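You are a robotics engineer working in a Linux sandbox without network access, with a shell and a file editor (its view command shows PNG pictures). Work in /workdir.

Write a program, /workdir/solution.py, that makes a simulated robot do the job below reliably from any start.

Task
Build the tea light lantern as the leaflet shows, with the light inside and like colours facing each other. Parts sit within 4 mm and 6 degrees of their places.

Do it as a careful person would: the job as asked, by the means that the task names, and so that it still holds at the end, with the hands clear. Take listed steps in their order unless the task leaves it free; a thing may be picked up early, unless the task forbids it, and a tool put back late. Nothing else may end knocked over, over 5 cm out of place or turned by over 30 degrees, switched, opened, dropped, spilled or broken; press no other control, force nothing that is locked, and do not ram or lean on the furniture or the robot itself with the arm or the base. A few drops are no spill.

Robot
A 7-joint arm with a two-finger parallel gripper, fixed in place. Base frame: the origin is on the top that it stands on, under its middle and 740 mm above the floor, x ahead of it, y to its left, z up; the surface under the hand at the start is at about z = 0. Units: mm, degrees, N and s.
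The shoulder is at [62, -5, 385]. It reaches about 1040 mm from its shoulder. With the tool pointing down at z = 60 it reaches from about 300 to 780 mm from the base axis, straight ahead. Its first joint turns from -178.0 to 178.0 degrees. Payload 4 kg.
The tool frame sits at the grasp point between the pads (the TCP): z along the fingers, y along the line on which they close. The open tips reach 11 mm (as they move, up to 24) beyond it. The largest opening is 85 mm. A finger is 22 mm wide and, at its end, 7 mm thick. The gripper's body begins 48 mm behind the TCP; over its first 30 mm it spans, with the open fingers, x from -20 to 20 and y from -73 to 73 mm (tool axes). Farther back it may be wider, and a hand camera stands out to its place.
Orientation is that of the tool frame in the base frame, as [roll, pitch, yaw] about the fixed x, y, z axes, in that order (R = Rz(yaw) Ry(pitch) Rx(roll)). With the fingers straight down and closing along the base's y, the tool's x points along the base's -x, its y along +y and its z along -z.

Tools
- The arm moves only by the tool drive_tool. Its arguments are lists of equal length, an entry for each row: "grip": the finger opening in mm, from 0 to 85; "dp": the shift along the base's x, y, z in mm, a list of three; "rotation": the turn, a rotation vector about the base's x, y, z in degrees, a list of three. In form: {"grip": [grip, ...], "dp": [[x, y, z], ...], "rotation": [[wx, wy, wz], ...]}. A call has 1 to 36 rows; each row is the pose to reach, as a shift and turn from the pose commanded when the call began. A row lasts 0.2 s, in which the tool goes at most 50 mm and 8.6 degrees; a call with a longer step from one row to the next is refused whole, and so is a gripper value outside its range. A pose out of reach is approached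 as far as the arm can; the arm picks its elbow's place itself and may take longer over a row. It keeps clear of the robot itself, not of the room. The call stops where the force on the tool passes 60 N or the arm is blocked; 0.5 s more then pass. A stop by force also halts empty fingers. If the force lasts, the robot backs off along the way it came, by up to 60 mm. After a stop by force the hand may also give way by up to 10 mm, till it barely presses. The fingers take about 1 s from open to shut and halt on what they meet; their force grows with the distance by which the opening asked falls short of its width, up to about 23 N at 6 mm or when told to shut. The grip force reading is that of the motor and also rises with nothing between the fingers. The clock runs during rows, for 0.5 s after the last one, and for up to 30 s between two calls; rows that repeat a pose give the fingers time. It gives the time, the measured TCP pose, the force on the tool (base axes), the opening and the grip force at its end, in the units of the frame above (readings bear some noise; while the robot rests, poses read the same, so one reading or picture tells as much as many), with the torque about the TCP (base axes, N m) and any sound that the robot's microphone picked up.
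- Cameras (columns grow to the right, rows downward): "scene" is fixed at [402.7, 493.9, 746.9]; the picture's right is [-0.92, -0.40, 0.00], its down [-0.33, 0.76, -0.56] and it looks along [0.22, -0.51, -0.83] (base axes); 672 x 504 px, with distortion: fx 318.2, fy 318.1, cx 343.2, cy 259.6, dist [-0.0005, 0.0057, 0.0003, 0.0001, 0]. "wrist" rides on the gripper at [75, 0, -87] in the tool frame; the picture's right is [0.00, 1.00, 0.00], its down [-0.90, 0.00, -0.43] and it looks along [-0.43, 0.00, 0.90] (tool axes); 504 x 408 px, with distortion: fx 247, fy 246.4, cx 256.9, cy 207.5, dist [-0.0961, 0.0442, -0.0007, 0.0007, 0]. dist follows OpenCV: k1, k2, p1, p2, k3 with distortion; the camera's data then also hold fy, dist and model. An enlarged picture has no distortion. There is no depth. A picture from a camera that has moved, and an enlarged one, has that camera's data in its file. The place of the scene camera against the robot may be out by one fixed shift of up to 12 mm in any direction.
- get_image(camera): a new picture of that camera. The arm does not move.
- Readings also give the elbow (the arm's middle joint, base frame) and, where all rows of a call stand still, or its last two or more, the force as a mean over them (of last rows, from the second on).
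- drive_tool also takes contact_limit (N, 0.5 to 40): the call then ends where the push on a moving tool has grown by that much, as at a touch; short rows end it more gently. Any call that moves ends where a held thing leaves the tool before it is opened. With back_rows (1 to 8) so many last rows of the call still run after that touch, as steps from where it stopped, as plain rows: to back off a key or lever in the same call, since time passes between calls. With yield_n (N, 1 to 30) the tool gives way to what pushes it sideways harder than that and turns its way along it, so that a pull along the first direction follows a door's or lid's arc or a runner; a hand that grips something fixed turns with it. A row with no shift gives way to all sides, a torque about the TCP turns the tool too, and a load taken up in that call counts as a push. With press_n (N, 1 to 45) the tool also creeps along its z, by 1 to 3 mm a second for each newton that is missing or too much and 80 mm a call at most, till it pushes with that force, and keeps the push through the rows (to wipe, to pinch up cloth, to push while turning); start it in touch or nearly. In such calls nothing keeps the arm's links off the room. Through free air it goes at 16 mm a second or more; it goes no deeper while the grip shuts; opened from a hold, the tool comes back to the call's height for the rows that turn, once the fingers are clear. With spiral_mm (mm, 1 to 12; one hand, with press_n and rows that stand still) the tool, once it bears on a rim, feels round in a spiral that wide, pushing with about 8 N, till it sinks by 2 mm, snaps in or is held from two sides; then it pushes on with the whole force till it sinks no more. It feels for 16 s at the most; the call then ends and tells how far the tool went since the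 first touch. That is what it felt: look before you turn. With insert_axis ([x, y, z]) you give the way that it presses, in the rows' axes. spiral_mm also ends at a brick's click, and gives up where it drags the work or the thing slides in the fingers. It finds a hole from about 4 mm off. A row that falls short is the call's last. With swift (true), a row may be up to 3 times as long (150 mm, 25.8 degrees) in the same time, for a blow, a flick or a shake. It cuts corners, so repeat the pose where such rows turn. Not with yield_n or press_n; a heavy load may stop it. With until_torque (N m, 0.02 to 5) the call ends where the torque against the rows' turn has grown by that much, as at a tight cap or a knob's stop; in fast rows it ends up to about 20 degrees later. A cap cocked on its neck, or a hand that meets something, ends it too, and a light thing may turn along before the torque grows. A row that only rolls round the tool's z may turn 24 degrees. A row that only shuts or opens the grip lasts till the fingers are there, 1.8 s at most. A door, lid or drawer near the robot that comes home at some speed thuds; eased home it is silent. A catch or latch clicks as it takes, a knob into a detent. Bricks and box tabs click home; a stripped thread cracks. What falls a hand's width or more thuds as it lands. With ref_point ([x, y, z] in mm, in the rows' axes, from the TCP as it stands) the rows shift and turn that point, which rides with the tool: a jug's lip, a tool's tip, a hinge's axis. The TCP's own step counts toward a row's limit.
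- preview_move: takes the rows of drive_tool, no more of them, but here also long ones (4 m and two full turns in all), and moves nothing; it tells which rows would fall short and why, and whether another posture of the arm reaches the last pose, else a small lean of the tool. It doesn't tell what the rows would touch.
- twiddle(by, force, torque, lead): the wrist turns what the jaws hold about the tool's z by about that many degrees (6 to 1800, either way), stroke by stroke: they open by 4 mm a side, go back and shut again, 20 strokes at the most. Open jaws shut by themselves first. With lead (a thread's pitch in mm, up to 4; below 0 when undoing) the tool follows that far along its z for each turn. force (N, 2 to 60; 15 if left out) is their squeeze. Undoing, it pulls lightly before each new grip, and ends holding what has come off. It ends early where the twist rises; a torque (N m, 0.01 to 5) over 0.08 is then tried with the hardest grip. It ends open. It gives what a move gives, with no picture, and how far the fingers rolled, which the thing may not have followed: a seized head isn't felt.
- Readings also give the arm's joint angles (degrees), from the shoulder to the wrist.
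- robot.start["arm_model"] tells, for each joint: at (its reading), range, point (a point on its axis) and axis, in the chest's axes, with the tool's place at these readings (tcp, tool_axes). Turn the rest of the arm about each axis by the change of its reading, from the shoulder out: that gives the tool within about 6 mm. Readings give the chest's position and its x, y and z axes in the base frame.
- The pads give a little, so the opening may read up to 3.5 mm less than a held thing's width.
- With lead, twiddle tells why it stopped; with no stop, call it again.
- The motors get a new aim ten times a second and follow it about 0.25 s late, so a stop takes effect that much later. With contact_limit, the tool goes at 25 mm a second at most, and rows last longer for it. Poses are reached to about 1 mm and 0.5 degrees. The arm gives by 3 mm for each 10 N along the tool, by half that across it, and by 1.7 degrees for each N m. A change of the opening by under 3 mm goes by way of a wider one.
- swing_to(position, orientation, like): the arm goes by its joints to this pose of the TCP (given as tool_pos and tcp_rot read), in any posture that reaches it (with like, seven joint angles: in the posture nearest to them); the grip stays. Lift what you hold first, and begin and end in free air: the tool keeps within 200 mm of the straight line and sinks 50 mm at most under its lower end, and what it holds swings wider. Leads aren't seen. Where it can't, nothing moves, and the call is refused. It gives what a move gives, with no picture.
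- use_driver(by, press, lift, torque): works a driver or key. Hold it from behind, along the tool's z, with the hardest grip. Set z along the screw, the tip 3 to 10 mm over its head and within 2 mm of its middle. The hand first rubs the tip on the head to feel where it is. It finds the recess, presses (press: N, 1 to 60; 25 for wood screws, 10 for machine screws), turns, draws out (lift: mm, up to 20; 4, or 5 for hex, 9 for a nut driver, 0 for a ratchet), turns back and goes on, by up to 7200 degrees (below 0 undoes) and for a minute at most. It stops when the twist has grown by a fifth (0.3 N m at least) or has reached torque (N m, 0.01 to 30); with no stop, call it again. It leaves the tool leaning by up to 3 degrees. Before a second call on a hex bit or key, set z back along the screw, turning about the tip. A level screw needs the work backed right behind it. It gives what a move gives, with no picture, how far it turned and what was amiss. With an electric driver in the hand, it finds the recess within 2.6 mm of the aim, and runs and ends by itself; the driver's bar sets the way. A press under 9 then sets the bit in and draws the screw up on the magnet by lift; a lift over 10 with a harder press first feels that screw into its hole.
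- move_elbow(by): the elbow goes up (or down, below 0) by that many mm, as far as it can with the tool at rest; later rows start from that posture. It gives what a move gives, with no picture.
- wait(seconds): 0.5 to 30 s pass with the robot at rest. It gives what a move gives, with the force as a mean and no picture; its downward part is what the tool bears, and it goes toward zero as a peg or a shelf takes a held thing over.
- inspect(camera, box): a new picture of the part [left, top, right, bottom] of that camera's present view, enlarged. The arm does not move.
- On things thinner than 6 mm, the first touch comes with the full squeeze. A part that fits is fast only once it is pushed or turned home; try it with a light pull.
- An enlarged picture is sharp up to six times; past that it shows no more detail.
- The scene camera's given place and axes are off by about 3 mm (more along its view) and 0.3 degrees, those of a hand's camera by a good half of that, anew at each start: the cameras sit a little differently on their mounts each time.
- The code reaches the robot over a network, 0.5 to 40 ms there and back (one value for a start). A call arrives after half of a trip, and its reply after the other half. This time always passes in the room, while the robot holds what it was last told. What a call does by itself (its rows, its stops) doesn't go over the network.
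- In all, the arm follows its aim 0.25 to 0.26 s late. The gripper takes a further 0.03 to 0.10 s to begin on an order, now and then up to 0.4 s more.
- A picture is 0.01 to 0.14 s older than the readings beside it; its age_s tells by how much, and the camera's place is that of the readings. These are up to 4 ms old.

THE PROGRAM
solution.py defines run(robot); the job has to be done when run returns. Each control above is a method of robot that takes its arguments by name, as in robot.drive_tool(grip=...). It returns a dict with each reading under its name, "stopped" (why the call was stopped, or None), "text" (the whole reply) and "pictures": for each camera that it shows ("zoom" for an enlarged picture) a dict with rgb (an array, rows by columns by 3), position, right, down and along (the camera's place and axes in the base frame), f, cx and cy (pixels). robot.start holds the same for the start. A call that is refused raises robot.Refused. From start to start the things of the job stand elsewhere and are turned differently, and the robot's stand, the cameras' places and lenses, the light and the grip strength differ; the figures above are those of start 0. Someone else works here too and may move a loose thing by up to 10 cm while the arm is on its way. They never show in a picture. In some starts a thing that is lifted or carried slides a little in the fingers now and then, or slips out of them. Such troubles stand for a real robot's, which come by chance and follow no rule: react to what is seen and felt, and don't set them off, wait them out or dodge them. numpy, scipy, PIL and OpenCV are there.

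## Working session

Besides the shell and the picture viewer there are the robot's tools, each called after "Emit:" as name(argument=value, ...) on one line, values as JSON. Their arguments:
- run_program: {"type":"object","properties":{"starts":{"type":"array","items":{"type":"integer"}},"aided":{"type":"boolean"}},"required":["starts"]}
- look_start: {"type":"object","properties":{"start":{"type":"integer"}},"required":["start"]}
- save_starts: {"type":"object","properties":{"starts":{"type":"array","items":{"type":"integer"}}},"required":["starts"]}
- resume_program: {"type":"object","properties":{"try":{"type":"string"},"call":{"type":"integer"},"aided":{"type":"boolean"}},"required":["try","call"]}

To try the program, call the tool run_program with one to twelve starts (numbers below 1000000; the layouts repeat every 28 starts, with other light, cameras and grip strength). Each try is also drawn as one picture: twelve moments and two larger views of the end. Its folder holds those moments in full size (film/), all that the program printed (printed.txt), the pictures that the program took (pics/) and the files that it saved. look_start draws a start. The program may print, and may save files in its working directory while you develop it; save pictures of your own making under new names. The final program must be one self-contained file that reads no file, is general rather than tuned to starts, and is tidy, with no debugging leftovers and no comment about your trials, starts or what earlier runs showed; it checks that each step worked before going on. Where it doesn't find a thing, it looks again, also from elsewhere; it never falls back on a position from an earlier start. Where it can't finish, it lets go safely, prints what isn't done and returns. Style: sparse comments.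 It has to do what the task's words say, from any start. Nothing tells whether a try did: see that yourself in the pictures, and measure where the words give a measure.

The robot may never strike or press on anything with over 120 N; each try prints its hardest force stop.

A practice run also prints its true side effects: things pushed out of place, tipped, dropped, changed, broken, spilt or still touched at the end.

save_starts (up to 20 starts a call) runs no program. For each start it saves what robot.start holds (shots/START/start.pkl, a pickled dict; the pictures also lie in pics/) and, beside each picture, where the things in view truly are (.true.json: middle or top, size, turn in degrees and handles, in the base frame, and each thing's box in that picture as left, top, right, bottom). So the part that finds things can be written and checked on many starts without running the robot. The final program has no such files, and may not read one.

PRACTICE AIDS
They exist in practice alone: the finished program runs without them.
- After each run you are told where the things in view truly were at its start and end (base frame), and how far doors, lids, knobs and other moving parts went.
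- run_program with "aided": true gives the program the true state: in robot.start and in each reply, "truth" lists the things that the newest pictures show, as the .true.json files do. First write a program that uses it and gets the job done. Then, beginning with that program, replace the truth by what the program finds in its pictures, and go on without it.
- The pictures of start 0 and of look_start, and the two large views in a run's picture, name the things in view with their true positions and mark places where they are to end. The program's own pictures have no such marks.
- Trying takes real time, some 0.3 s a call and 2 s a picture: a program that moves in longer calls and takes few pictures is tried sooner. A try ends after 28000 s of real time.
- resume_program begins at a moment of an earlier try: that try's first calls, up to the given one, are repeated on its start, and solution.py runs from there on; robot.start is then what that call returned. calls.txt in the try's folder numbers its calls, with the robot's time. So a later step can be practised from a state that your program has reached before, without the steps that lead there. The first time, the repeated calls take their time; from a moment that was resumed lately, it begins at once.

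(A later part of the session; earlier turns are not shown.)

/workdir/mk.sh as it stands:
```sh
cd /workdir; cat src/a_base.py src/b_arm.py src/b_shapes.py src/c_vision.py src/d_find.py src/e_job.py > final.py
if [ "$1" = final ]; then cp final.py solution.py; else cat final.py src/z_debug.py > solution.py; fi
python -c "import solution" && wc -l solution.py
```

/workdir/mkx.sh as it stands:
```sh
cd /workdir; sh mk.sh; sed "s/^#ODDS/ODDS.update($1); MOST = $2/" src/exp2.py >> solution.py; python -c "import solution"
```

```bash
cd /workdir; cat src/b_shapes.py src/c_vision.py src/d_find.py
```

```text
# ---------------------------------------------------------------- the parts

WHITE, GOLD, RED, BLUE, DARK, HIDDEN = range(6)


def edge(a, b, one, two, tone, count=None):
    """Samples along an edge: point, direction, the normals of its two faces, tone and weight."""
    count = count or int(np.clip(norm(b - a) / 4, 3, 10))
    points = a + (b - a) * ((np.arange(count) + 1) / (count + 1))[:, None]
    weight = 0.3 if count == 1 else 1.5 / count ** 0.7
    return np.c_[points, np.tile(np.r_[unit(b - a), one, two, tone, weight], (count, 1))]


def sides(outline):
    ahead = np.roll(outline, -1, 0)
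    return ahead, unit(np.c_[(ahead - outline)[:, ::-1] * (1, -1), np.zeros(len(outline))])


def rim(outline, z, tone, up=1):
    """The level edges of an outline, which runs anticlockwise round a body, clockwise round a hole."""
    count = 1 if len(outline) > 20 else None
    return np.vstack([edge(np.r_[a, z], np.r_[b, z], (0, 0, up), n, tone, count)
                      for a, b, n in zip(outline, *sides(outline))])


def prism(outline, z0, z1, tone):
    normals = sides(outline)[1]
    rails = [edge(np.r_[a, z0], np.r_[a, z1], m, n, tone)
             for a, m, n in zip(outline, np.roll(normals, 1, 0), normals) if np.cross(m, n)[2] > 0]
    return np.vstack(rails + [rim(outline, z0, tone, -1), rim(outline, z1, tone)])


def lathe(radii, heights, count, tone, weight):
    """Samples of a smooth round surface; they have no direction."""
    z = np.linspace(heights[0], heights[-1], 2 * count + 1)[1::2]
    ring, rows = circle(1), []
    for r, slope, level in zip(*(CubicSpline(heights, radii)(z, order) for order in (0, 1)), z):
        n = unit(np.c_[ring, np.full(48, -slope)])
        rows.append(np.c_[ring * r, np.full(48, level), 0 * n, n, n, np.tile([tone, weight], (48, 1))])
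    return np.vstack(rows)


def circle(radius, count=48):
    angles = np.arange(count) * 2 * np.pi / count
    return radius * np.c_[np.cos(angles), np.sin(angles)]


def oblong(a, b=None):
    return np.array([[1, -1], [1, 1], [-1, 1], [-1, -1]]) * np.array([a, b or a], float)


def block(a, z0, z1):
    return -a, a, -a, a, z0, z1


def patch(points, normal, area):
    """Samples of a coloured surface: point and normal, which is as long as the sample's area."""
    return np.c_[points, np.broadcast_to(np.multiply(normal, area / len(points)), np.shape(points))]


def turned(rows, yaws):
    """Copies of edge or surface samples, turned about z."""
    n = min(rows.shape[1], 12)
    return np.vstack([np.c_[apply(pose(yaw=yaw), rows[:, :n].reshape(-1, 3)).reshape(-1, n), rows[:, n:]]
                      for yaw in yaws])


def lattice(x, y, z):
    return np.stack(np.meshgrid(x, y, z), -1).reshape(-1, 3)


@dataclass(eq=False)
class Shape:
    bounds: tuple
    hull: list  # boxes round it
    boxes: list  # boxes within it
    rows: np.ndarray  # edge samples
    tone: int = GOLD
    skin: np.ndarray = None  # surface samples of that tone
    bare: tuple = (0, 0, 0)  # the normal of faces whose rim has no tone

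    def middle(self):
        return np.array([0, 0, sum(self.bounds[4:]) / 2])

    def corners(self, margin=0, below=0):
        return box_points([grown(self.bounds, margin) - (0, 0, 0, 0, below, 0)], 500)


def plinth_shape():
    edges = [rim(oblong(58), 32, WHITE), rim(circle(25), 38, GOLD), rim(circle(19.8)[::-1], 38, GOLD)]
    edges += [rim(oblong(6.25)[::-1] + c, 32, WHITE) for c in oblong(SPACING)]
    return Shape(block(67, 0, 38), [block(25, 0, 38), block(58, 0, 32), block(67, 0, 21)], [block(57.5, 8, 31.8)], np.vstack(edges))


def light_shape():
    flame = (2.5, 3.9, 4.1, 3.4, 2.45, 1.3, 0.5), (20, 23, 26, 30, 33, 36, 38)
    edges = [rim(circle(19), 2.2, WHITE, -1), rim(circle(19), 18, WHITE), lathe((19, 19), (4, 16), 2, WHITE, 0.2),
             lathe(*flame, 16, GOLD, 0.1)]
    skin = lathe(*flame, 8, GOLD, 1)[::6]
    return Shape(block(19, 0, 38), [block(19, 0, 18), block(4, 0, 38)], [block(13, 0, 18), block(2.2, 18, 32)],
                 np.vstack(edges), GOLD, patch(skin[:, :3], skin[:, 6:9], 330))


def post_shape():
    outline = np.array([(-9, -9), (9, -9), (9, -3.1), (4.5, -3.1), (4.5, 3.1), (9, 3.1), (9, 9), (3.1, 9),
                        (3.1, 4.5), (-3.1, 4.5), (-3.1, 9), (-9, 9)])
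    boxes = [(-9, 4.5, -9, 4.5, 0, 100), (3.1, 9, 3.1, 9, 0, 100), (-9, 9, -9, -3.1, 0, 100),
             (-9, -3.1, -9, 9, 0, 100), block(6, -14, 0)]
    side = patch(lattice(9, (-7, 0, 7), np.linspace(2, 98, 11)), (1, 0, 0), 1800)
    skin = np.vstack([side, patch(lattice((0, 7), 7, 100), (0, 0, 1), 70)])
    tenon = prism(oblong(6), -13.5, 0, GOLD)
    edges = [prism(outline, 0, 100, GOLD), tenon[tenon[:, 5] > 0.5], rim(oblong(4), -17, GOLD, -1)]
    return Shape(block(9, -17, 100), [block(9, -17, 100)], boxes, np.vstack(edges), GOLD, turned(skin, QUARTERS))


def panel_shape(tone):
    edges = prism(oblong(36.5, 2.5), 5, 99, tone)
    edges[abs(edges[:, 4]) > 0.5, 13] *= 2.5  # seen edge-on, only the short edges place it
    t = np.linspace(0.3, 2 * np.pi - 0.3, 41)
    drop = np.c_[26.6 * np.sin(t) * np.sin(t / 2) ** 0.93, 0 * t + 2.5, 52.8 + 34.5 * np.cos(t)]
    face, centre = np.array([0, 1.0, 0]), np.array([0, 2.5, 46])
    paint = np.vstack([edge(a, b, face, unit(np.cross(unit(b - a), face) - 3 * face), tone, 1)
                       for a, b in zip(drop, drop[1:])])
    paint[:, 13] = 1.5
    skin = [patch(centre + k * (drop[::2] - centre), face, area) for k, area in ((0.9, 800), (0.68, 650), (0.35, 500))]
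    skin += [patch(lattice(36.5, 0, np.linspace(8, 96, 9)), (1, 0, 0), 470),
             patch(lattice((5, 19, 33), 0, 99), (0, 0, 1), 180)]
    box = (-37, 37, -2.5, 2.5, 0, 99)
    return Shape(box, [box], [(-36.5, 36.5, -2.5, 2.5, 5, 99)], np.vstack([edges, turned(paint, (0, 180))]),
                 tone, turned(np.vstack(skin), (0, 180)), face)


def roof_shape():
    boxes = [block(*step[:3]) for step in STEPS] + [block(10, 28, 48)]
    skin = [patch(lattice(a - inset, np.linspace(6 - a, a - 12, 6), z), (0, 0, 1), 12 * (a - 6))
            for a, _, z, _ in STEPS[1::2] for inset in (2, 9)]
    return Shape(block(58, 0, 50), boxes + [block(33, 0, 9)], boxes,
                 np.vstack([rim(oblong(a), z, tone) for a, _, z, tone in STEPS]), GOLD, turned(np.vstack(skin), QUARTERS))


PLINTH_TOP, SPACING, QUARTERS = 32, 42, (0, 90, 180, 270)
STEPS = [(58 - 12 * k, 8.6 + 5 * k, 13.6 + 5 * k, (WHITE, GOLD)[k % 2]) for k in range(4)]
PLINTH, LIGHT, POST, ROOF = plinth_shape(), light_shape(), post_shape(), roof_shape()
PANELS = {tone: panel_shape(tone) for tone in (RED, BLUE)}

# ---------------------------------------------------------------- seeing

TRUST = np.array([0.4, 0.4, 0.8, 0.7])


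def ramp(x, zero, one):
    return np.clip((x - zero) / (one - zero), 0, 1)


def tones(rgb):
    """How white, gold, red, blue and dark each pixel is, from 0 to 1."""
    r, g, b = cv2.split(rgb + 5)
    warm, ruddy = (r - b) / (r + b), (r - g) / (r + g)
    white = ramp(np.log(b), 3.3, 5.4) * ramp(abs(warm - 0.03), 0.3, 0.08)
    gold = ramp(warm, 0.15, 0.55) * ramp(ruddy, 0.45, 0.3)
    red = ramp(ruddy - 0.6 * (g - b).clip(0) / (g + b), 0.09, 0.3)
    dark = ramp(np.log(r), 5.2, 4.0) * ramp(abs(warm), 0.3, 0.12)
    return np.dstack([white, gold, red, ramp(-warm, 0.05, 0.22), dark])


def sample(image, uv):
    flat = uv.reshape(len(uv), -1, 2).astype(np.float32)
    found = cv2.remap(image, flat, None, cv2.INTER_LINEAR, borderMode=cv2.BORDER_REPLICATE)
    return found.reshape(uv.shape[:-1] + image.shape[2:])


def blocked(eye, points, solids):
    """Which points lie behind one of the solids."""
    hidden = np.zeros(len(points), bool)
    for T, b in solids:
        origin = (eye - T[:3, 3]) @ T[:3, :3]
        ray = (points - eye) @ T[:3, :3] + 1e-9
        lo, hi = (np.array(b[::2]) - origin) / ray, (np.array(b[1::2]) - origin) / ray
        enter, leave = np.minimum(lo, hi).max(1), np.maximum(lo, hi).min(1)
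        hidden |= (enter < leave) & (enter < 1) & (leave > 0)
    return hidden


class View:
    """A picture, its camera (corrected by `mount`) and the solids that may hide things in it."""

    def __init__(self, picture, mount=np.zeros(6), screens=()):
        self.lens, self.screens = picture, list(screens)
        self.given = pose(picture["position"])
        self.given[:3, :3] = rigid(np.array([picture[k] for k in ("right", "down", "along")]).T)
        self.T = self.given @ nudge(mount)
        self.rgb = cv2.GaussianBlur(picture["rgb"].astype(np.float32), (0, 0), 0.7)
        self.tones = tones(self.rgb)
        self.size = np.array(self.rgb.shape[1::-1])

    def project(self, P, T=None):
        T, lens = self.T if T is None else T, self.lens
        Q = (P - T[:3, 3]) @ T[:3, :3]
        x, y = np.moveaxis(Q[..., :2] / np.maximum(Q[..., 2:], 1), -1, 0)
        if lens.get("dist") is not None:
            k1, k2, p1, p2, k3 = lens["dist"]
            r = np.minimum(x * x + y * y, 3)
            s = 1 + r * (k1 + r * (k2 + r * k3))
            x, y = x * s + 2 * p1 * x * y + p2 * (r + 2 * x * x), y * s + 2 * p2 * x * y + p1 * (r + 2 * y * y)
        return np.stack([lens["cx"] + lens["f"] * x, lens["cy"] + lens.get("fy", lens["f"]) * y], -1)

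    def inside(self, uv, border=3):
        return ((uv > border) & (uv < self.size - 1 - border)).all(-1)

    def scale(self, P):
        """Pixels per millimetre at a point."""
        return self.lens["f"] / max((P - self.T[:3, 3]) @ self.T[:3, 2], 20)

    def shows(self, P):
        return self.inside(self.project(P)) & ~blocked(self.T[:3, 3], P, self.screens)

    def edges(self, shape, T, others=()):
        """The shape's samples that can be seen at a pose: rows, outward steps and which are outline."""
        eye = apply(inv(T), self.T[:3, 3])
        P, along, one, two = (shape.rows[:, k:k + 3] for k in (0, 3, 6, 9))
        sight = unit(eye - P)
        a, b = (one * sight).sum(1), (two * sight).sum(1)
        smooth = ~along.any(1)
        along = np.where(smooth[:, None], np.cross(one, sight), along)
        across = unit(np.cross(along, sight))
        across *= np.sign((across * (one + two)).sum(1, keepdims=True))
        painted = (one * two).sum(1) < -0.5
        seen = np.where(smooth, abs(a) < 0.08, np.where(painted, a > 0.3, np.maximum(a, b) > 0.04))
        seen &= abs((along * sight).sum(1)) < 0.999
        seen &= ~blocked(eye, P + 0.6 * sight + 0.3 * (one + two), [(np.eye(4), box) for box in shape.boxes])
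        seen &= self.shows(apply(T, P)) & ~blocked(self.T[:3, 3], apply(T, P + sight), others)
        bare = abs(np.where((a > b)[:, None], one, two) @ shape.bare) > 0.9
        outline = smooth | painted | (np.minimum(a, b) < 0.04) & ~bare
        return shape.rows[seen], across[seen], outline[seen]

    def profiles(self, P, outward, tone, outline, offsets):
        """Evidence for an edge at pixel offsets across each sample, and the plain gradient there."""
        uv = self.project(P)
        normal = unit(self.project(P + 0.1 * outward) - uv)
        at = uv[:, None] + offsets[:, None] * normal[:, None]
        side = normal[:, None, ::-1] * (1.2, -1.2)
        near, far = (sum(sample(self.rgb, at + k * normal[:, None] + j * side) for j in (-1, 0, 1)) / 3
                     for k in (-0.8, 0.8))
        gradient = norm(far - near, axis=-1)
        strength = gradient / (gradient + 5 + 0.03 * (near + far).sum(-1))
        inner, outer = (sample(self.tones, at + k * normal[:, None])[np.arange(len(P)), :, tone] for k in (-2.5, 2.5))
        trust = TRUST[tone][:, None]
        agreement = np.where(outline[:, None], 1 - trust + trust * np.clip(3 * (inner - outer), -1, 1), 0.7).clip(0.05)
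        return uv, normal, strength * agreement, gradient


def rough_scores(view, shape, guess, poses, others):
    """How well the colours inside and outside a shape's outline agree with each pose."""
    rows, outward, outline = view.edges(shape, guess, others)
    rows, outward = rows[outline], outward[outline]
    if len(rows) < 6:
        return np.zeros(len(poses))
    scores = 0
    for depth in (0.9, 2.2):
        for sign in (1, -1):
            P = (rows[:, :3] - sign * depth * outward) @ poses[:, :3, :3].transpose(0, 2, 1) + poses[:, None, :3, 3]
            found = sample(view.tones, view.project(P))[:, np.arange(len(rows)), rows[:, 12].astype(int)]
            scores = scores + sign * found @ rows[:, 13]
    return scores / rows[:, 13].sum()


def refine(views, shape, guess, pivot, sigma, d, others=(), reaches=(2.5, 1.5, 0.8, 0.4, 0.3)):
    """Moves a shape's edges onto those of the pictures, from the change d of `guess` about `pivot`.

    With twelve values in sigma and d, the last six change the camera's mount.
    Returns the change, the mean evidence along the edges, the share of the outline found and the edges' weight.
    """
    def placed(d):
        return pivot @ nudge(d[:6]) @ inv(pivot) @ guess

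    def camera(view, d):
        return view.given @ nudge(d[6:]) if len(d) > 6 else view.T

    def misses(d, matches):
        T = placed(d)
        return np.concatenate([((view.project(apply(T, P), camera(view, d)) - uv) * normal).sum(1) / noise
                               for view, P, uv, normal, noise in matches])

    for reach in reaches + (0,):
        T, matches, weights, marks = placed(d), [], [], []
        for view in views:
            view.T = camera(view, d)
            rows, outward, outline = view.edges(shape, T, others)
            if not len(rows):
                continue
            P = apply(T, rows[:, :3])
            scale = view.scale(P.mean(0))
            span = max(reach * scale, 2) + 1
            offsets = np.linspace(-span, span, 2 * int(min(2 * span, 24)) + 1)
            uv, normal, evidence, gradient = view.profiles(
                P, outward @ T[:3, :3].T, rows[:, 12].astype(int), outline, offsets)
            before, here, after = gradient[:, :-2], gradient[:, 1:-1], gradient[:, 2:]
            merit = evidence[:, 1:-1] * (1 - 0.4 * (offsets[1:-1] / span) ** 2) * (here >= np.maximum(before, after))
            pick = np.arange(len(P)), merit.argmax(1)
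            vertex = (before - after)[pick] / np.minimum(2 * (before - 2 * here + after)[pick], -1e-6)
            offset = offsets[1:-1][pick[1]] + np.clip(vertex, -1, 1) * (offsets[1] - offsets[0])
            noise = 0.35 + 0.08 * scale
            matches.append((view, rows[:, :3], uv + offset[:, None] * normal, normal, noise))
            weights.append(rows[:, 13] * ramp(merit[pick], 0.08, 0.45))
            marks.append(np.c_[merit[pick] / (1 + (offset / noise / 2.5) ** 4), rows[:, 13], outline])
        if not matches:
            return d, 0, 0, 0
        if not reach:
            merit, weight, outline = np.vstack(marks).T
            found = weight * outline @ ramp(merit, 0.1, 0.25) / max(weight @ outline, 2)
            return d, weight @ merit / max(weight.sum(), 2), found, weight.sum()
        r = misses(d, matches)
        J = np.stack([(misses(d + 0.01 * e, matches) - r) / 0.01 for e in np.eye(len(d))], 1)
        step = np.zeros(len(d))
        for width in max(1, 3 * reach) * np.array([3, 2, 1, 1, 1]):
            w = np.concatenate(weights) / (1 + ((r + J @ step) / width) ** 2) ** 2
            step = -np.linalg.solve(J.T * w @ J + np.diag(sigma ** -2.0), J.T * w @ r + d / sigma ** 2)
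        d = d + step


def locate(views, shape, guess, sigma, pivot=None, others=(), tries=5):
    """The pose near `guess` that fits the pictures best, and the share of its outline that is there."""
    pivot, sigma = guess if pivot is None else pivot, np.array(sigma, float)
    dice = np.random.default_rng(0)
    draws = dice.normal(size=(3000, 6)) * dice.uniform(0.1, 1.3, (3000, 1))
    poses = pivot @ nudge(draws * sigma) @ inv(pivot) @ guess
    scores = sum(rough_scores(view, shape, guess, poses, others) for view in views) / len(views)
    scores -= 0.01 * (draws ** 2).sum(1)
    corners = np.c_[shape.corners(), np.ones(8)].T
    starts = [np.zeros(6)]
    for _ in range(tries - 1):
        best = scores.argmax()
        starts.append(draws[best] * sigma)
        scores[norm((poses - poses[best]) @ corners, axis=1).max(1) < 3] = -9
    fits = [refine(views, shape, guess, pivot, sigma, d, others) for d in starts]
    d, _, found, _ = max(fits, key=lambda fit: fit[1] - 0.002 * norm(fit[0] / sigma) ** 2)
    return pivot @ nudge(d) @ inv(pivot) @ guess, found



def marks(points, z, tone, weight):
    return [(x, y, z, tone, weight / len(points)) for x, y in points]


def square_ring(half):
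    return np.vstack([oblong(half), circle(half, 4)])


POST_SLOTS = [(125 + 53 * k, 30) for k in range(4)]
PANEL_SLOTS = [(-125 - 50 * k, 35) for k in range(4)]
KIT_MARKS = np.array(
    marks(np.vstack([circle(35, 8), circle(49, 4), circle(7, 4)]), 32, WHITE, 1)
    + marks(circle(22, 8), 32, GOLD, 0.4) + marks(square_ring(82), 8, DARK, 0.7)
    + marks([(u, v) for u in range(-100, 301, 50) for v in (-140, -90)], 8, DARK, 0.7)
    + marks([(u, v) for u in range(-200, 201, 100) for v in (-180, 135)], 8, DARK, -0.4)
    + marks(POST_SLOTS, 80, GOLD, 0.3) + marks(PANEL_SLOTS, 80, DARK, -0.2))
LIGHT_MARKS = np.array(marks(circle(12, 12), 22, WHITE, 1) + marks(circle(30, 12), 22, WHITE, -1)
                       + marks(circle(30, 12), 22, HIDDEN, -0.6) + marks([(0, 0)], 32, GOLD, 0.25))
ROOF_MARKS = np.array([row for a, _, z, tone in STEPS for row in
                       marks(square_ring(a - 6), z, tone, 0.4) + marks(square_ring(a - 6), z, WHITE + GOLD - tone, -0.2)])


def scan(view, pattern, centre, half, step, yaws, count):
    """The likeliest level poses round `centre` for a pattern of marks (x, y, z, tone, weight)."""
    n, pad = int(2 * half / step) + 1, int(norm(pattern[:, :2], axis=1).max() / step) + 1
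    axis = (np.arange(n + 2 * pad) - pad) * step - half
    x, y = np.meshgrid(centre[0] + axis, centre[1] + axis)
    maps = {}
    for z in set(pattern[:, 2]):
        P = np.dstack([x, y, np.full(x.shape, z)])
        seen = view.shows(P.reshape(-1, 3)).reshape(*x.shape, 1)
        layers = np.dstack([sample(view.tones, view.project(P)) * seen, ~seen])
        maps[z] = cv2.split(cv2.GaussianBlur(layers, (0, 0), 0.7))
    scores = np.zeros((len(yaws), n, n), np.float32)
    for score, yaw in zip(scores, yaws):
        cells = np.round(apply(pose(yaw=yaw), pattern[:, :3]) / step).astype(int) + pad
        for (i, j, _), (z, tone, weight) in zip(cells, pattern[:, 2:].tolist()):
            score += weight * maps[z][int(tone)][j:j + n, i:i + n]
    best, turn, found = scores.max(0), scores.argmax(0), []
    x, y = x[pad:-pad, pad:-pad], y[pad:-pad, pad:-pad]
    for _ in range(count):
        at = np.unravel_index(best.argmax(), best.shape)
        found.append((float(best[at]), pose((x[at], y[at], 0), yaws[turn[at]])))
        best[np.hypot(x - x[at], y - y[at]) < 30] = -9
    return found


def clues(view, tone, lookalikes):
    """Odds, for each pixel, that it shows a tone that none of the known lookalikes accounts for."""
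    r, g, b = cv2.split(view.rgb + 5)
    brass = ramp((g - b) / (g + b), 0.2, 0.29) * ramp((r - g) / (r + g), 0.4, 0.3)
    odds = (brass if tone == GOLD else view.tones[..., tone]) - 0.2
    known = np.zeros(odds.shape, np.uint8)
    for T, box in lookalikes:
        uv = view.project(apply(T, box_points([grown(box, 2.5)], 30)))
        cv2.fillConvexPoly(known, cv2.convexHull(uv.clip(-5000, 5000).astype(np.int32)), 1)
    return np.where(known, np.minimum(odds, 0), odds)


def distinct(poses, gain, shape, count):
    """The best poses, passing over any that is much like a better one."""
    normal = poses[:, :3, :3] @ shape.bare
    marks = np.c_[poses[:, :3] @ np.r_[shape.middle(), 1], 40 * poses[:, :3, 2],
                  30 * (normal[:, None] * normal[..., None]).reshape(-1, 9)]
    chosen = []
    for k in np.argsort(-gain):
        if len(chosen) < count and (norm(marks[chosen] - marks[k], axis=1) > 10).all():
            chosen.append(k)
    return poses[chosen], gain[chosen]


def match_skin(views, shape, spot, half, lookalikes):
    """The poses round a spot, however tilted, whose coloured surface covers the most clues; the best first."""
    maps = [np.pad(clues(view, shape.tone, lookalikes), 1) for view in views]

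    def odds(P):
        return [sample(image, view.project(P) + 1) for view, image in zip(views, maps)]

    def gains(poses):
        P, normals = (shape.skin[:, k:k + 3] @ poses[:, :3, :3].transpose(0, 2, 1) for k in (0, 3))
        P += poses[:, None, :3, 3]
        areas = [(normals * unit(view.T[:3, 3] - P)).sum(-1).clip(0) for view in views]
        shares = (np.array(odds(P)) * areas).sum(2) / norm(shape.skin[:, 3:], axis=1).sum()
        return (shares.mean(0) + shares.min(0)) / 2 + 0.005 * P[..., 2].min(1).clip(None, 0)

    dice, across = np.random.default_rng(0), np.arange(-half, half + 1, 4)
    cells = lattice(spot[0] + across, spot[1] + across, np.arange(2, 200, 4))
    votes = sum(odds(cells.reshape(10 * len(across), -1, 3))).clip(0).ravel() ** 6 + 1e-9
    cells = cells[dice.choice(len(cells), 12000, p=votes / votes.sum())]
    turns = Rotation.random(len(cells), 1).as_rotvec(degrees=True)
    turns[::3, :2] *= 0.15  # a third of them stand nearly upright
    poses = nudge(np.c_[cells, turns]) @ nudge(np.c_[-dice.choice(shape.skin[:, :3], len(cells)), 0 * cells])
    centre = pose(shape.skin[:, :3].mean(0))
    size = np.repeat((norm(shape.skin[:, :3] - centre[:3, 3], axis=1).max(), 100), 3)
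    gain = gains(poses)
    for keep, spread in zip(np.geomspace(150, 8, 24).astype(int), np.geomspace(0.3, 0.03, 24)):
        parents = distinct(poses, gain, shape, keep)[0] @ centre
        d = dice.normal(size=(len(parents), 30, 6)) * dice.uniform(0, spread, (len(parents), 30, 1)) * size
        d[:, 0] = 0
        poses = parents[:, None] @ nudge(d.reshape(-1, 6)).reshape(-1, 30, 4, 4) @ inv(centre)
        gain = gains(poses.reshape(-1, 4, 4)).reshape(-1, 30)
        poses, gain = poses[np.arange(len(poses)), gain.argmax(1)], gain.max(1)
    poses, gain = distinct(poses, gain, shape, 4)
    return list(poses[gain > max(0.012, 0.6 * gain[0])])


def best_variant(views, shape, guesses, sigma, others):
    """Of several rough poses, the one whose edges fit best, and the share of its outline found."""
    fits = []
    for T in guesses:
        pivot = T @ pose(shape.skin[:, :3].mean(0))
        d, evidence, found, weight = refine(views, shape, T, pivot, sigma, np.zeros(6), others,
                                            (5, 4, 3, 2, 1.5, 1, 0.5, 0.3))
        T = pivot @ nudge(d) @ inv(pivot) @ T
        sunk = max(0, -2 - clearance(apply(T, box_points(shape.boxes, 8)), others)) * (lean(T) > 10)
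        fits.append(((evidence - 0.2) * weight - 3 * sunk, T, found))
    return max(fits, key=first)[1:]
```

```bash
cd /workdir; sh mkx.sh "red=1,blue=0.7,zone=1" 4; ls runs | tail -20
```

```text
1596 solution.py
017_start14
017_start20
017_start3
017_start5
017_start8
017_start9
018_start1
018_start15
018_start17
018_start23
018_start8
018_start9
019_start15
020_start15
020_start2
020_start21
020_start23
020_start8
021_start36
021_start43
```

Emit:
run_program(starts=[36,43,2,12], aided=true)

```text
start 36: the program ran to its end; ended at 1548 s after 840 calls; force stops 0; side effects: none; picture: runs/022_start36/film.png
truly, at the start (base frame, mm): battery tea light middle [31.0, -418.0, 27.0], turned -25.0 degrees; grooved lantern post middle [215.0, -575.0, 70.0], turned -90.0 degrees; grooved lantern post middle [215.0, -628.0, 70.0], turned -90.0 degrees; grooved lantern post middle [215.0, -681.0, 70.0], turned -90.0 degrees; grooved lantern post middle [215.0, -734.0, 70.0], turned -90.0 degrees; red window panel middle [220.0, -325.0, 58.0], turned -180.0 degrees; blue window panel middle [220.0, -275.0, 58.0], turned -180.0 degrees; red window panel middle [220.0, -225.0, 58.0], turned -180.0 degrees; blue window panel middle [220.0, -175.0, 58.0], turned -180.0 degrees; stepped lantern roof middle [87.0, -230.0, 33.0], turned -33.0 degrees; marble lantern plinth middle [185.0, -450.0, 23.0], turned 90.0 degrees; black project board middle [160.0, -450.0, 15.0], turned 90.0 degrees
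truly, at the end (base frame, mm): grooved lantern post middle [227.0, -493.0, 74.0], turned 90.0 degrees; grooved lantern post middle [143.0, -493.0, 74.0], turned 0.0 degrees; stepped lantern roof middle [184.0, -451.0, 149.0], turned 0.0 degrees; marble lantern plinth middle [185.0, -451.0, 23.0], turned 90.0 degrees; black project board middle [160.0, -450.0, 15.0], turned 90.0 degrees; lantern leaflet middle [-111.0, -434.0, 133.0], turned 91.0 degrees
!!! dropped red panel at [-131.   38.  252.] 233.2 !!! dropped red panel at [-122.   34.  222.] 554.9 !!! dropped blue panel at [-69.  18. 252.] 841.4 !!! dropped blue panel at [-108.   10.  226.] 976.0 The lantern is built. FALSE: go carry/red panel put_back/ seated/ take/red panel seated/ go carry/red panel put_back/ seated/ seated/ go carry/blue panel put_back/ seated/ go carry/blue panel put_back/ seated/ take/blue panel put_back/ seated/ descend/ seated/ go go go go go go go go go go

start 43: the program ran to its end; ended at 1203 s after 905 calls; force stops 0; side effects: none; picture: runs/022_start43/film.png
truly, at the start (base frame, mm): battery tea light middle [500.0, 56.0, 27.0], turned 136.0 degrees; grooved lantern post middle [575.0, 215.0, 70.0], turned 0.0 degrees; grooved lantern post middle [628.0, 215.0, 70.0], turned 0.0 degrees; grooved lantern post middle [681.0, 215.0, 70.0], turned 0.0 degrees; grooved lantern post middle [734.0, 215.0, 70.0], turned 0.0 degrees; red window panel middle [325.0, 220.0, 58.0], turned -90.0 degrees; blue window panel middle [275.0, 220.0, 58.0], turned -90.0 degrees; red window panel middle [225.0, 220.0, 58.0], turned -90.0 degrees; blue window panel middle [175.0, 220.0, 58.0], turned -90.0 degrees; stepped lantern roof middle [220.0, 77.0,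 33.0], turned 93.0 degrees; lantern leaflet middle [459.0, -113.0, 133.0], turned 179.0 degrees; marble lantern plinth middle [450.0, 185.0, 23.0], turned -180.0 degrees; black project board middle [450.0, 160.0, 15.0], turned -180.0 degrees
truly, at the end (base frame, mm): grooved lantern post middle [408.0, 227.0, 74.0], turned -90.0 degrees; grooved lantern post middle [491.0, 142.0, 74.0], turned 90.0 degrees; grooved lantern post middle [492.0, 227.0, 74.0], turned 179.0 degrees; grooved lantern post middle [407.0, 143.0, 74.0], turned 0.0 degrees; blue window panel middle [491.0, 185.0, 82.0], turned -90.0 degrees; red window panel middle [450.0, 227.0, 82.0], turned -1.0 degrees; blue window panel middle [407.0, 185.0, 82.0], turned 90.0 degrees; stepped lantern roof middle [449.0, 185.0, 149.0], turned 90.0 degrees; marble lantern plinth middle [450.0, 185.0, 23.0], turned 180.0 degrees; black project board middle [450.0, 160.0, 15.0], turned -180.0 degrees; lantern leaflet middle [459.0, -113.0, 133.0], turned 179.0 degrees
!!! dropped red panel at [-57.  40. 253.] 247.7 !!! dropped red panel at [-131.   34.  222.] 402.9 !!! dropped blue panel at [-70.  16. 252.] 538.3 !!! dropped blue panel at [-76.   5. 232.] 676.4 The lantern is built. FALSE: go carry/red panel put_back/ seated/ go carry/red panel put_back/ seated/ go carry/blue panel put_back/ seated/ go carry/blue panel put_back/ seated/ seated/ lower/blue panel carry/blue panel lower/blue panel carry/blue panel descend/ descend/

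start 2: the program ran to its end; ended at 983 s after 622 calls; force stops 0; side effects: none; picture: runs/022_start2/film.png
truly, at the start (base frame, mm): battery tea light middle [551.0, 286.0, 27.0], turned 102.0 degrees; grooved lantern post middle [625.0, 215.0, 70.0], turned 0.0 degrees; grooved lantern post middle [678.0, 215.0, 70.0], turned 0.0 degrees; grooved lantern post middle [731.0, 215.0, 70.0], turned 0.0 degrees; grooved lantern post middle [784.0, 215.0, 70.0], turned 0.0 degrees; red window panel middle [375.0, 220.0, 58.0], turned -90.0 degrees; blue window panel middle [325.0, 220.0, 58.0], turned -90.0 degrees; red window panel middle [275.0, 220.0, 58.0], turned -90.0 degrees; blue window panel middle [225.0, 220.0, 58.0], turned -90.0 degrees; stepped lantern roof middle [252.0, 68.0, 33.0], turned -168.0 degrees; lantern leaflet middle [500.0, -110.0, 133.0], turned 180.0 degrees; marble lantern plinth middle [500.0, 185.0, 23.0], turned -180.0 degrees; black project board middle [500.0, 160.0, 15.0], turned -180.0 degrees
truly, at the end (base frame, mm): grooved lantern post middle [459.0, 227.0, 74.0], turned -89.0 degrees; grooved lantern post middle [542.0, 228.0, 74.0], turned 180.0 degrees; grooved lantern post middle [459.0, 143.0, 74.0], turned 0.0 degrees; grooved lantern post middle [543.0, 143.0, 74.0], turned 90.0 degrees; blue window panel middle [542.0, 185.0, 82.0], turned 90.0 degrees; red window panel middle [501.0, 228.0, 82.0], turned 0.0 degrees; blue window panel middle [459.0, 186.0, 82.0], turned -90.0 degrees; stepped lantern roof middle [502.0, 186.0, 149.0], turned -180.0 degrees; marble lantern plinth middle [501.0, 185.0, 23.0], turned -180.0 degrees; black project board middle [500.0, 160.0, 15.0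], turned -180.0 degrees; lantern leaflet middle [500.0, -110.0, 133.0], turned 180.0 degrees
!!! dropped red panel at [-56.  41. 252.] 253.4 !!! dropped red panel at [-125.   35.  222.] 385.9 !!! dropped blue panel at [-102.   23.  253.] 666.8 The lantern is built. FALSE: go carry/red panel put_back/ seated/ go carry/red panel put_back/ seated/ seated/ go carry/blue panel put_back/ seated/ seated/ seated/

start 12: the program ran to its end; ended at 978 s after 597 calls; force stops 0; side effects: none; picture: runs/022_start12/film.png
truly, at the start (base frame, mm): battery tea light middle [769.0, 187.0, 27.0], turned 29.0 degrees; grooved lantern post middle [675.0, 115.0, 70.0], turned 0.0 degrees; grooved lantern post middle [728.0, 115.0, 70.0], turned 0.0 degrees; grooved lantern post middle [781.0, 115.0, 70.0], turned 0.0 degrees; grooved lantern post middle [834.0, 115.0, 70.0], turned 0.0 degrees; red window panel middle [425.0, 120.0, 58.0], turned -90.0 degrees; blue window panel middle [375.0, 120.0, 58.0], turned -90.0 degrees; red window panel middle [325.0, 120.0, 58.0], turned -90.0 degrees; blue window panel middle [275.0, 120.0, 58.0], turned -90.0 degrees; stepped lantern roof middle [355.0, 4.0, 33.0], turned 171.0 degrees; lantern leaflet middle [559.0, -206.0, 133.0], turned -179.0 degrees; marble lantern plinth middle [550.0, 85.0, 23.0], turned -180.0 degrees; black project board middle [550.0, 60.0, 15.0], turned -180.0 degrees
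truly, at the end (base frame, mm): grooved lantern post middle [508.0, 126.0, 74.0], turned -90.0 degrees; grooved lantern post middle [592.0, 127.0, 74.0], turned -179.0 degrees; grooved lantern post middle [508.0, 43.0, 74.0], turned 0.0 degrees; grooved lantern post middle [593.0, 43.0, 74.0], turned 90.0 degrees; red window panel middle [551.0, 127.0, 82.0], turned -180.0 degrees; blue window panel middle [507.0, 85.0, 82.0], turned 90.0 degrees; stepped lantern roof middle [551.0, 85.0, 149.0], turned -179.0 degrees; marble lantern plinth middle [550.0, 85.0, 23.0], turned -180.0 degrees; black project board middle [550.0, 60.0, 15.0], turned 180.0 degrees; lantern leaflet middle [560.0, -207.0, 133.0], turned -179.0 degrees
!!! dropped red panel at [-75.  40. 253.] 235.1 !!! dropped red panel at [-128.   34.  223.] 360.1 !!! dropped blue panel at [-66.  18. 252.] 590.5 !!! dropped blue panel at [-119.   11.  223.] 709.6 The lantern is built. FALSE: go carry/red panel put_back/ seated/ go carry/red panel put_back/ seated/ go carry/blue panel put_back/ seated/ go carry/blue panel put_back/ seated/ seated/ seated/
```

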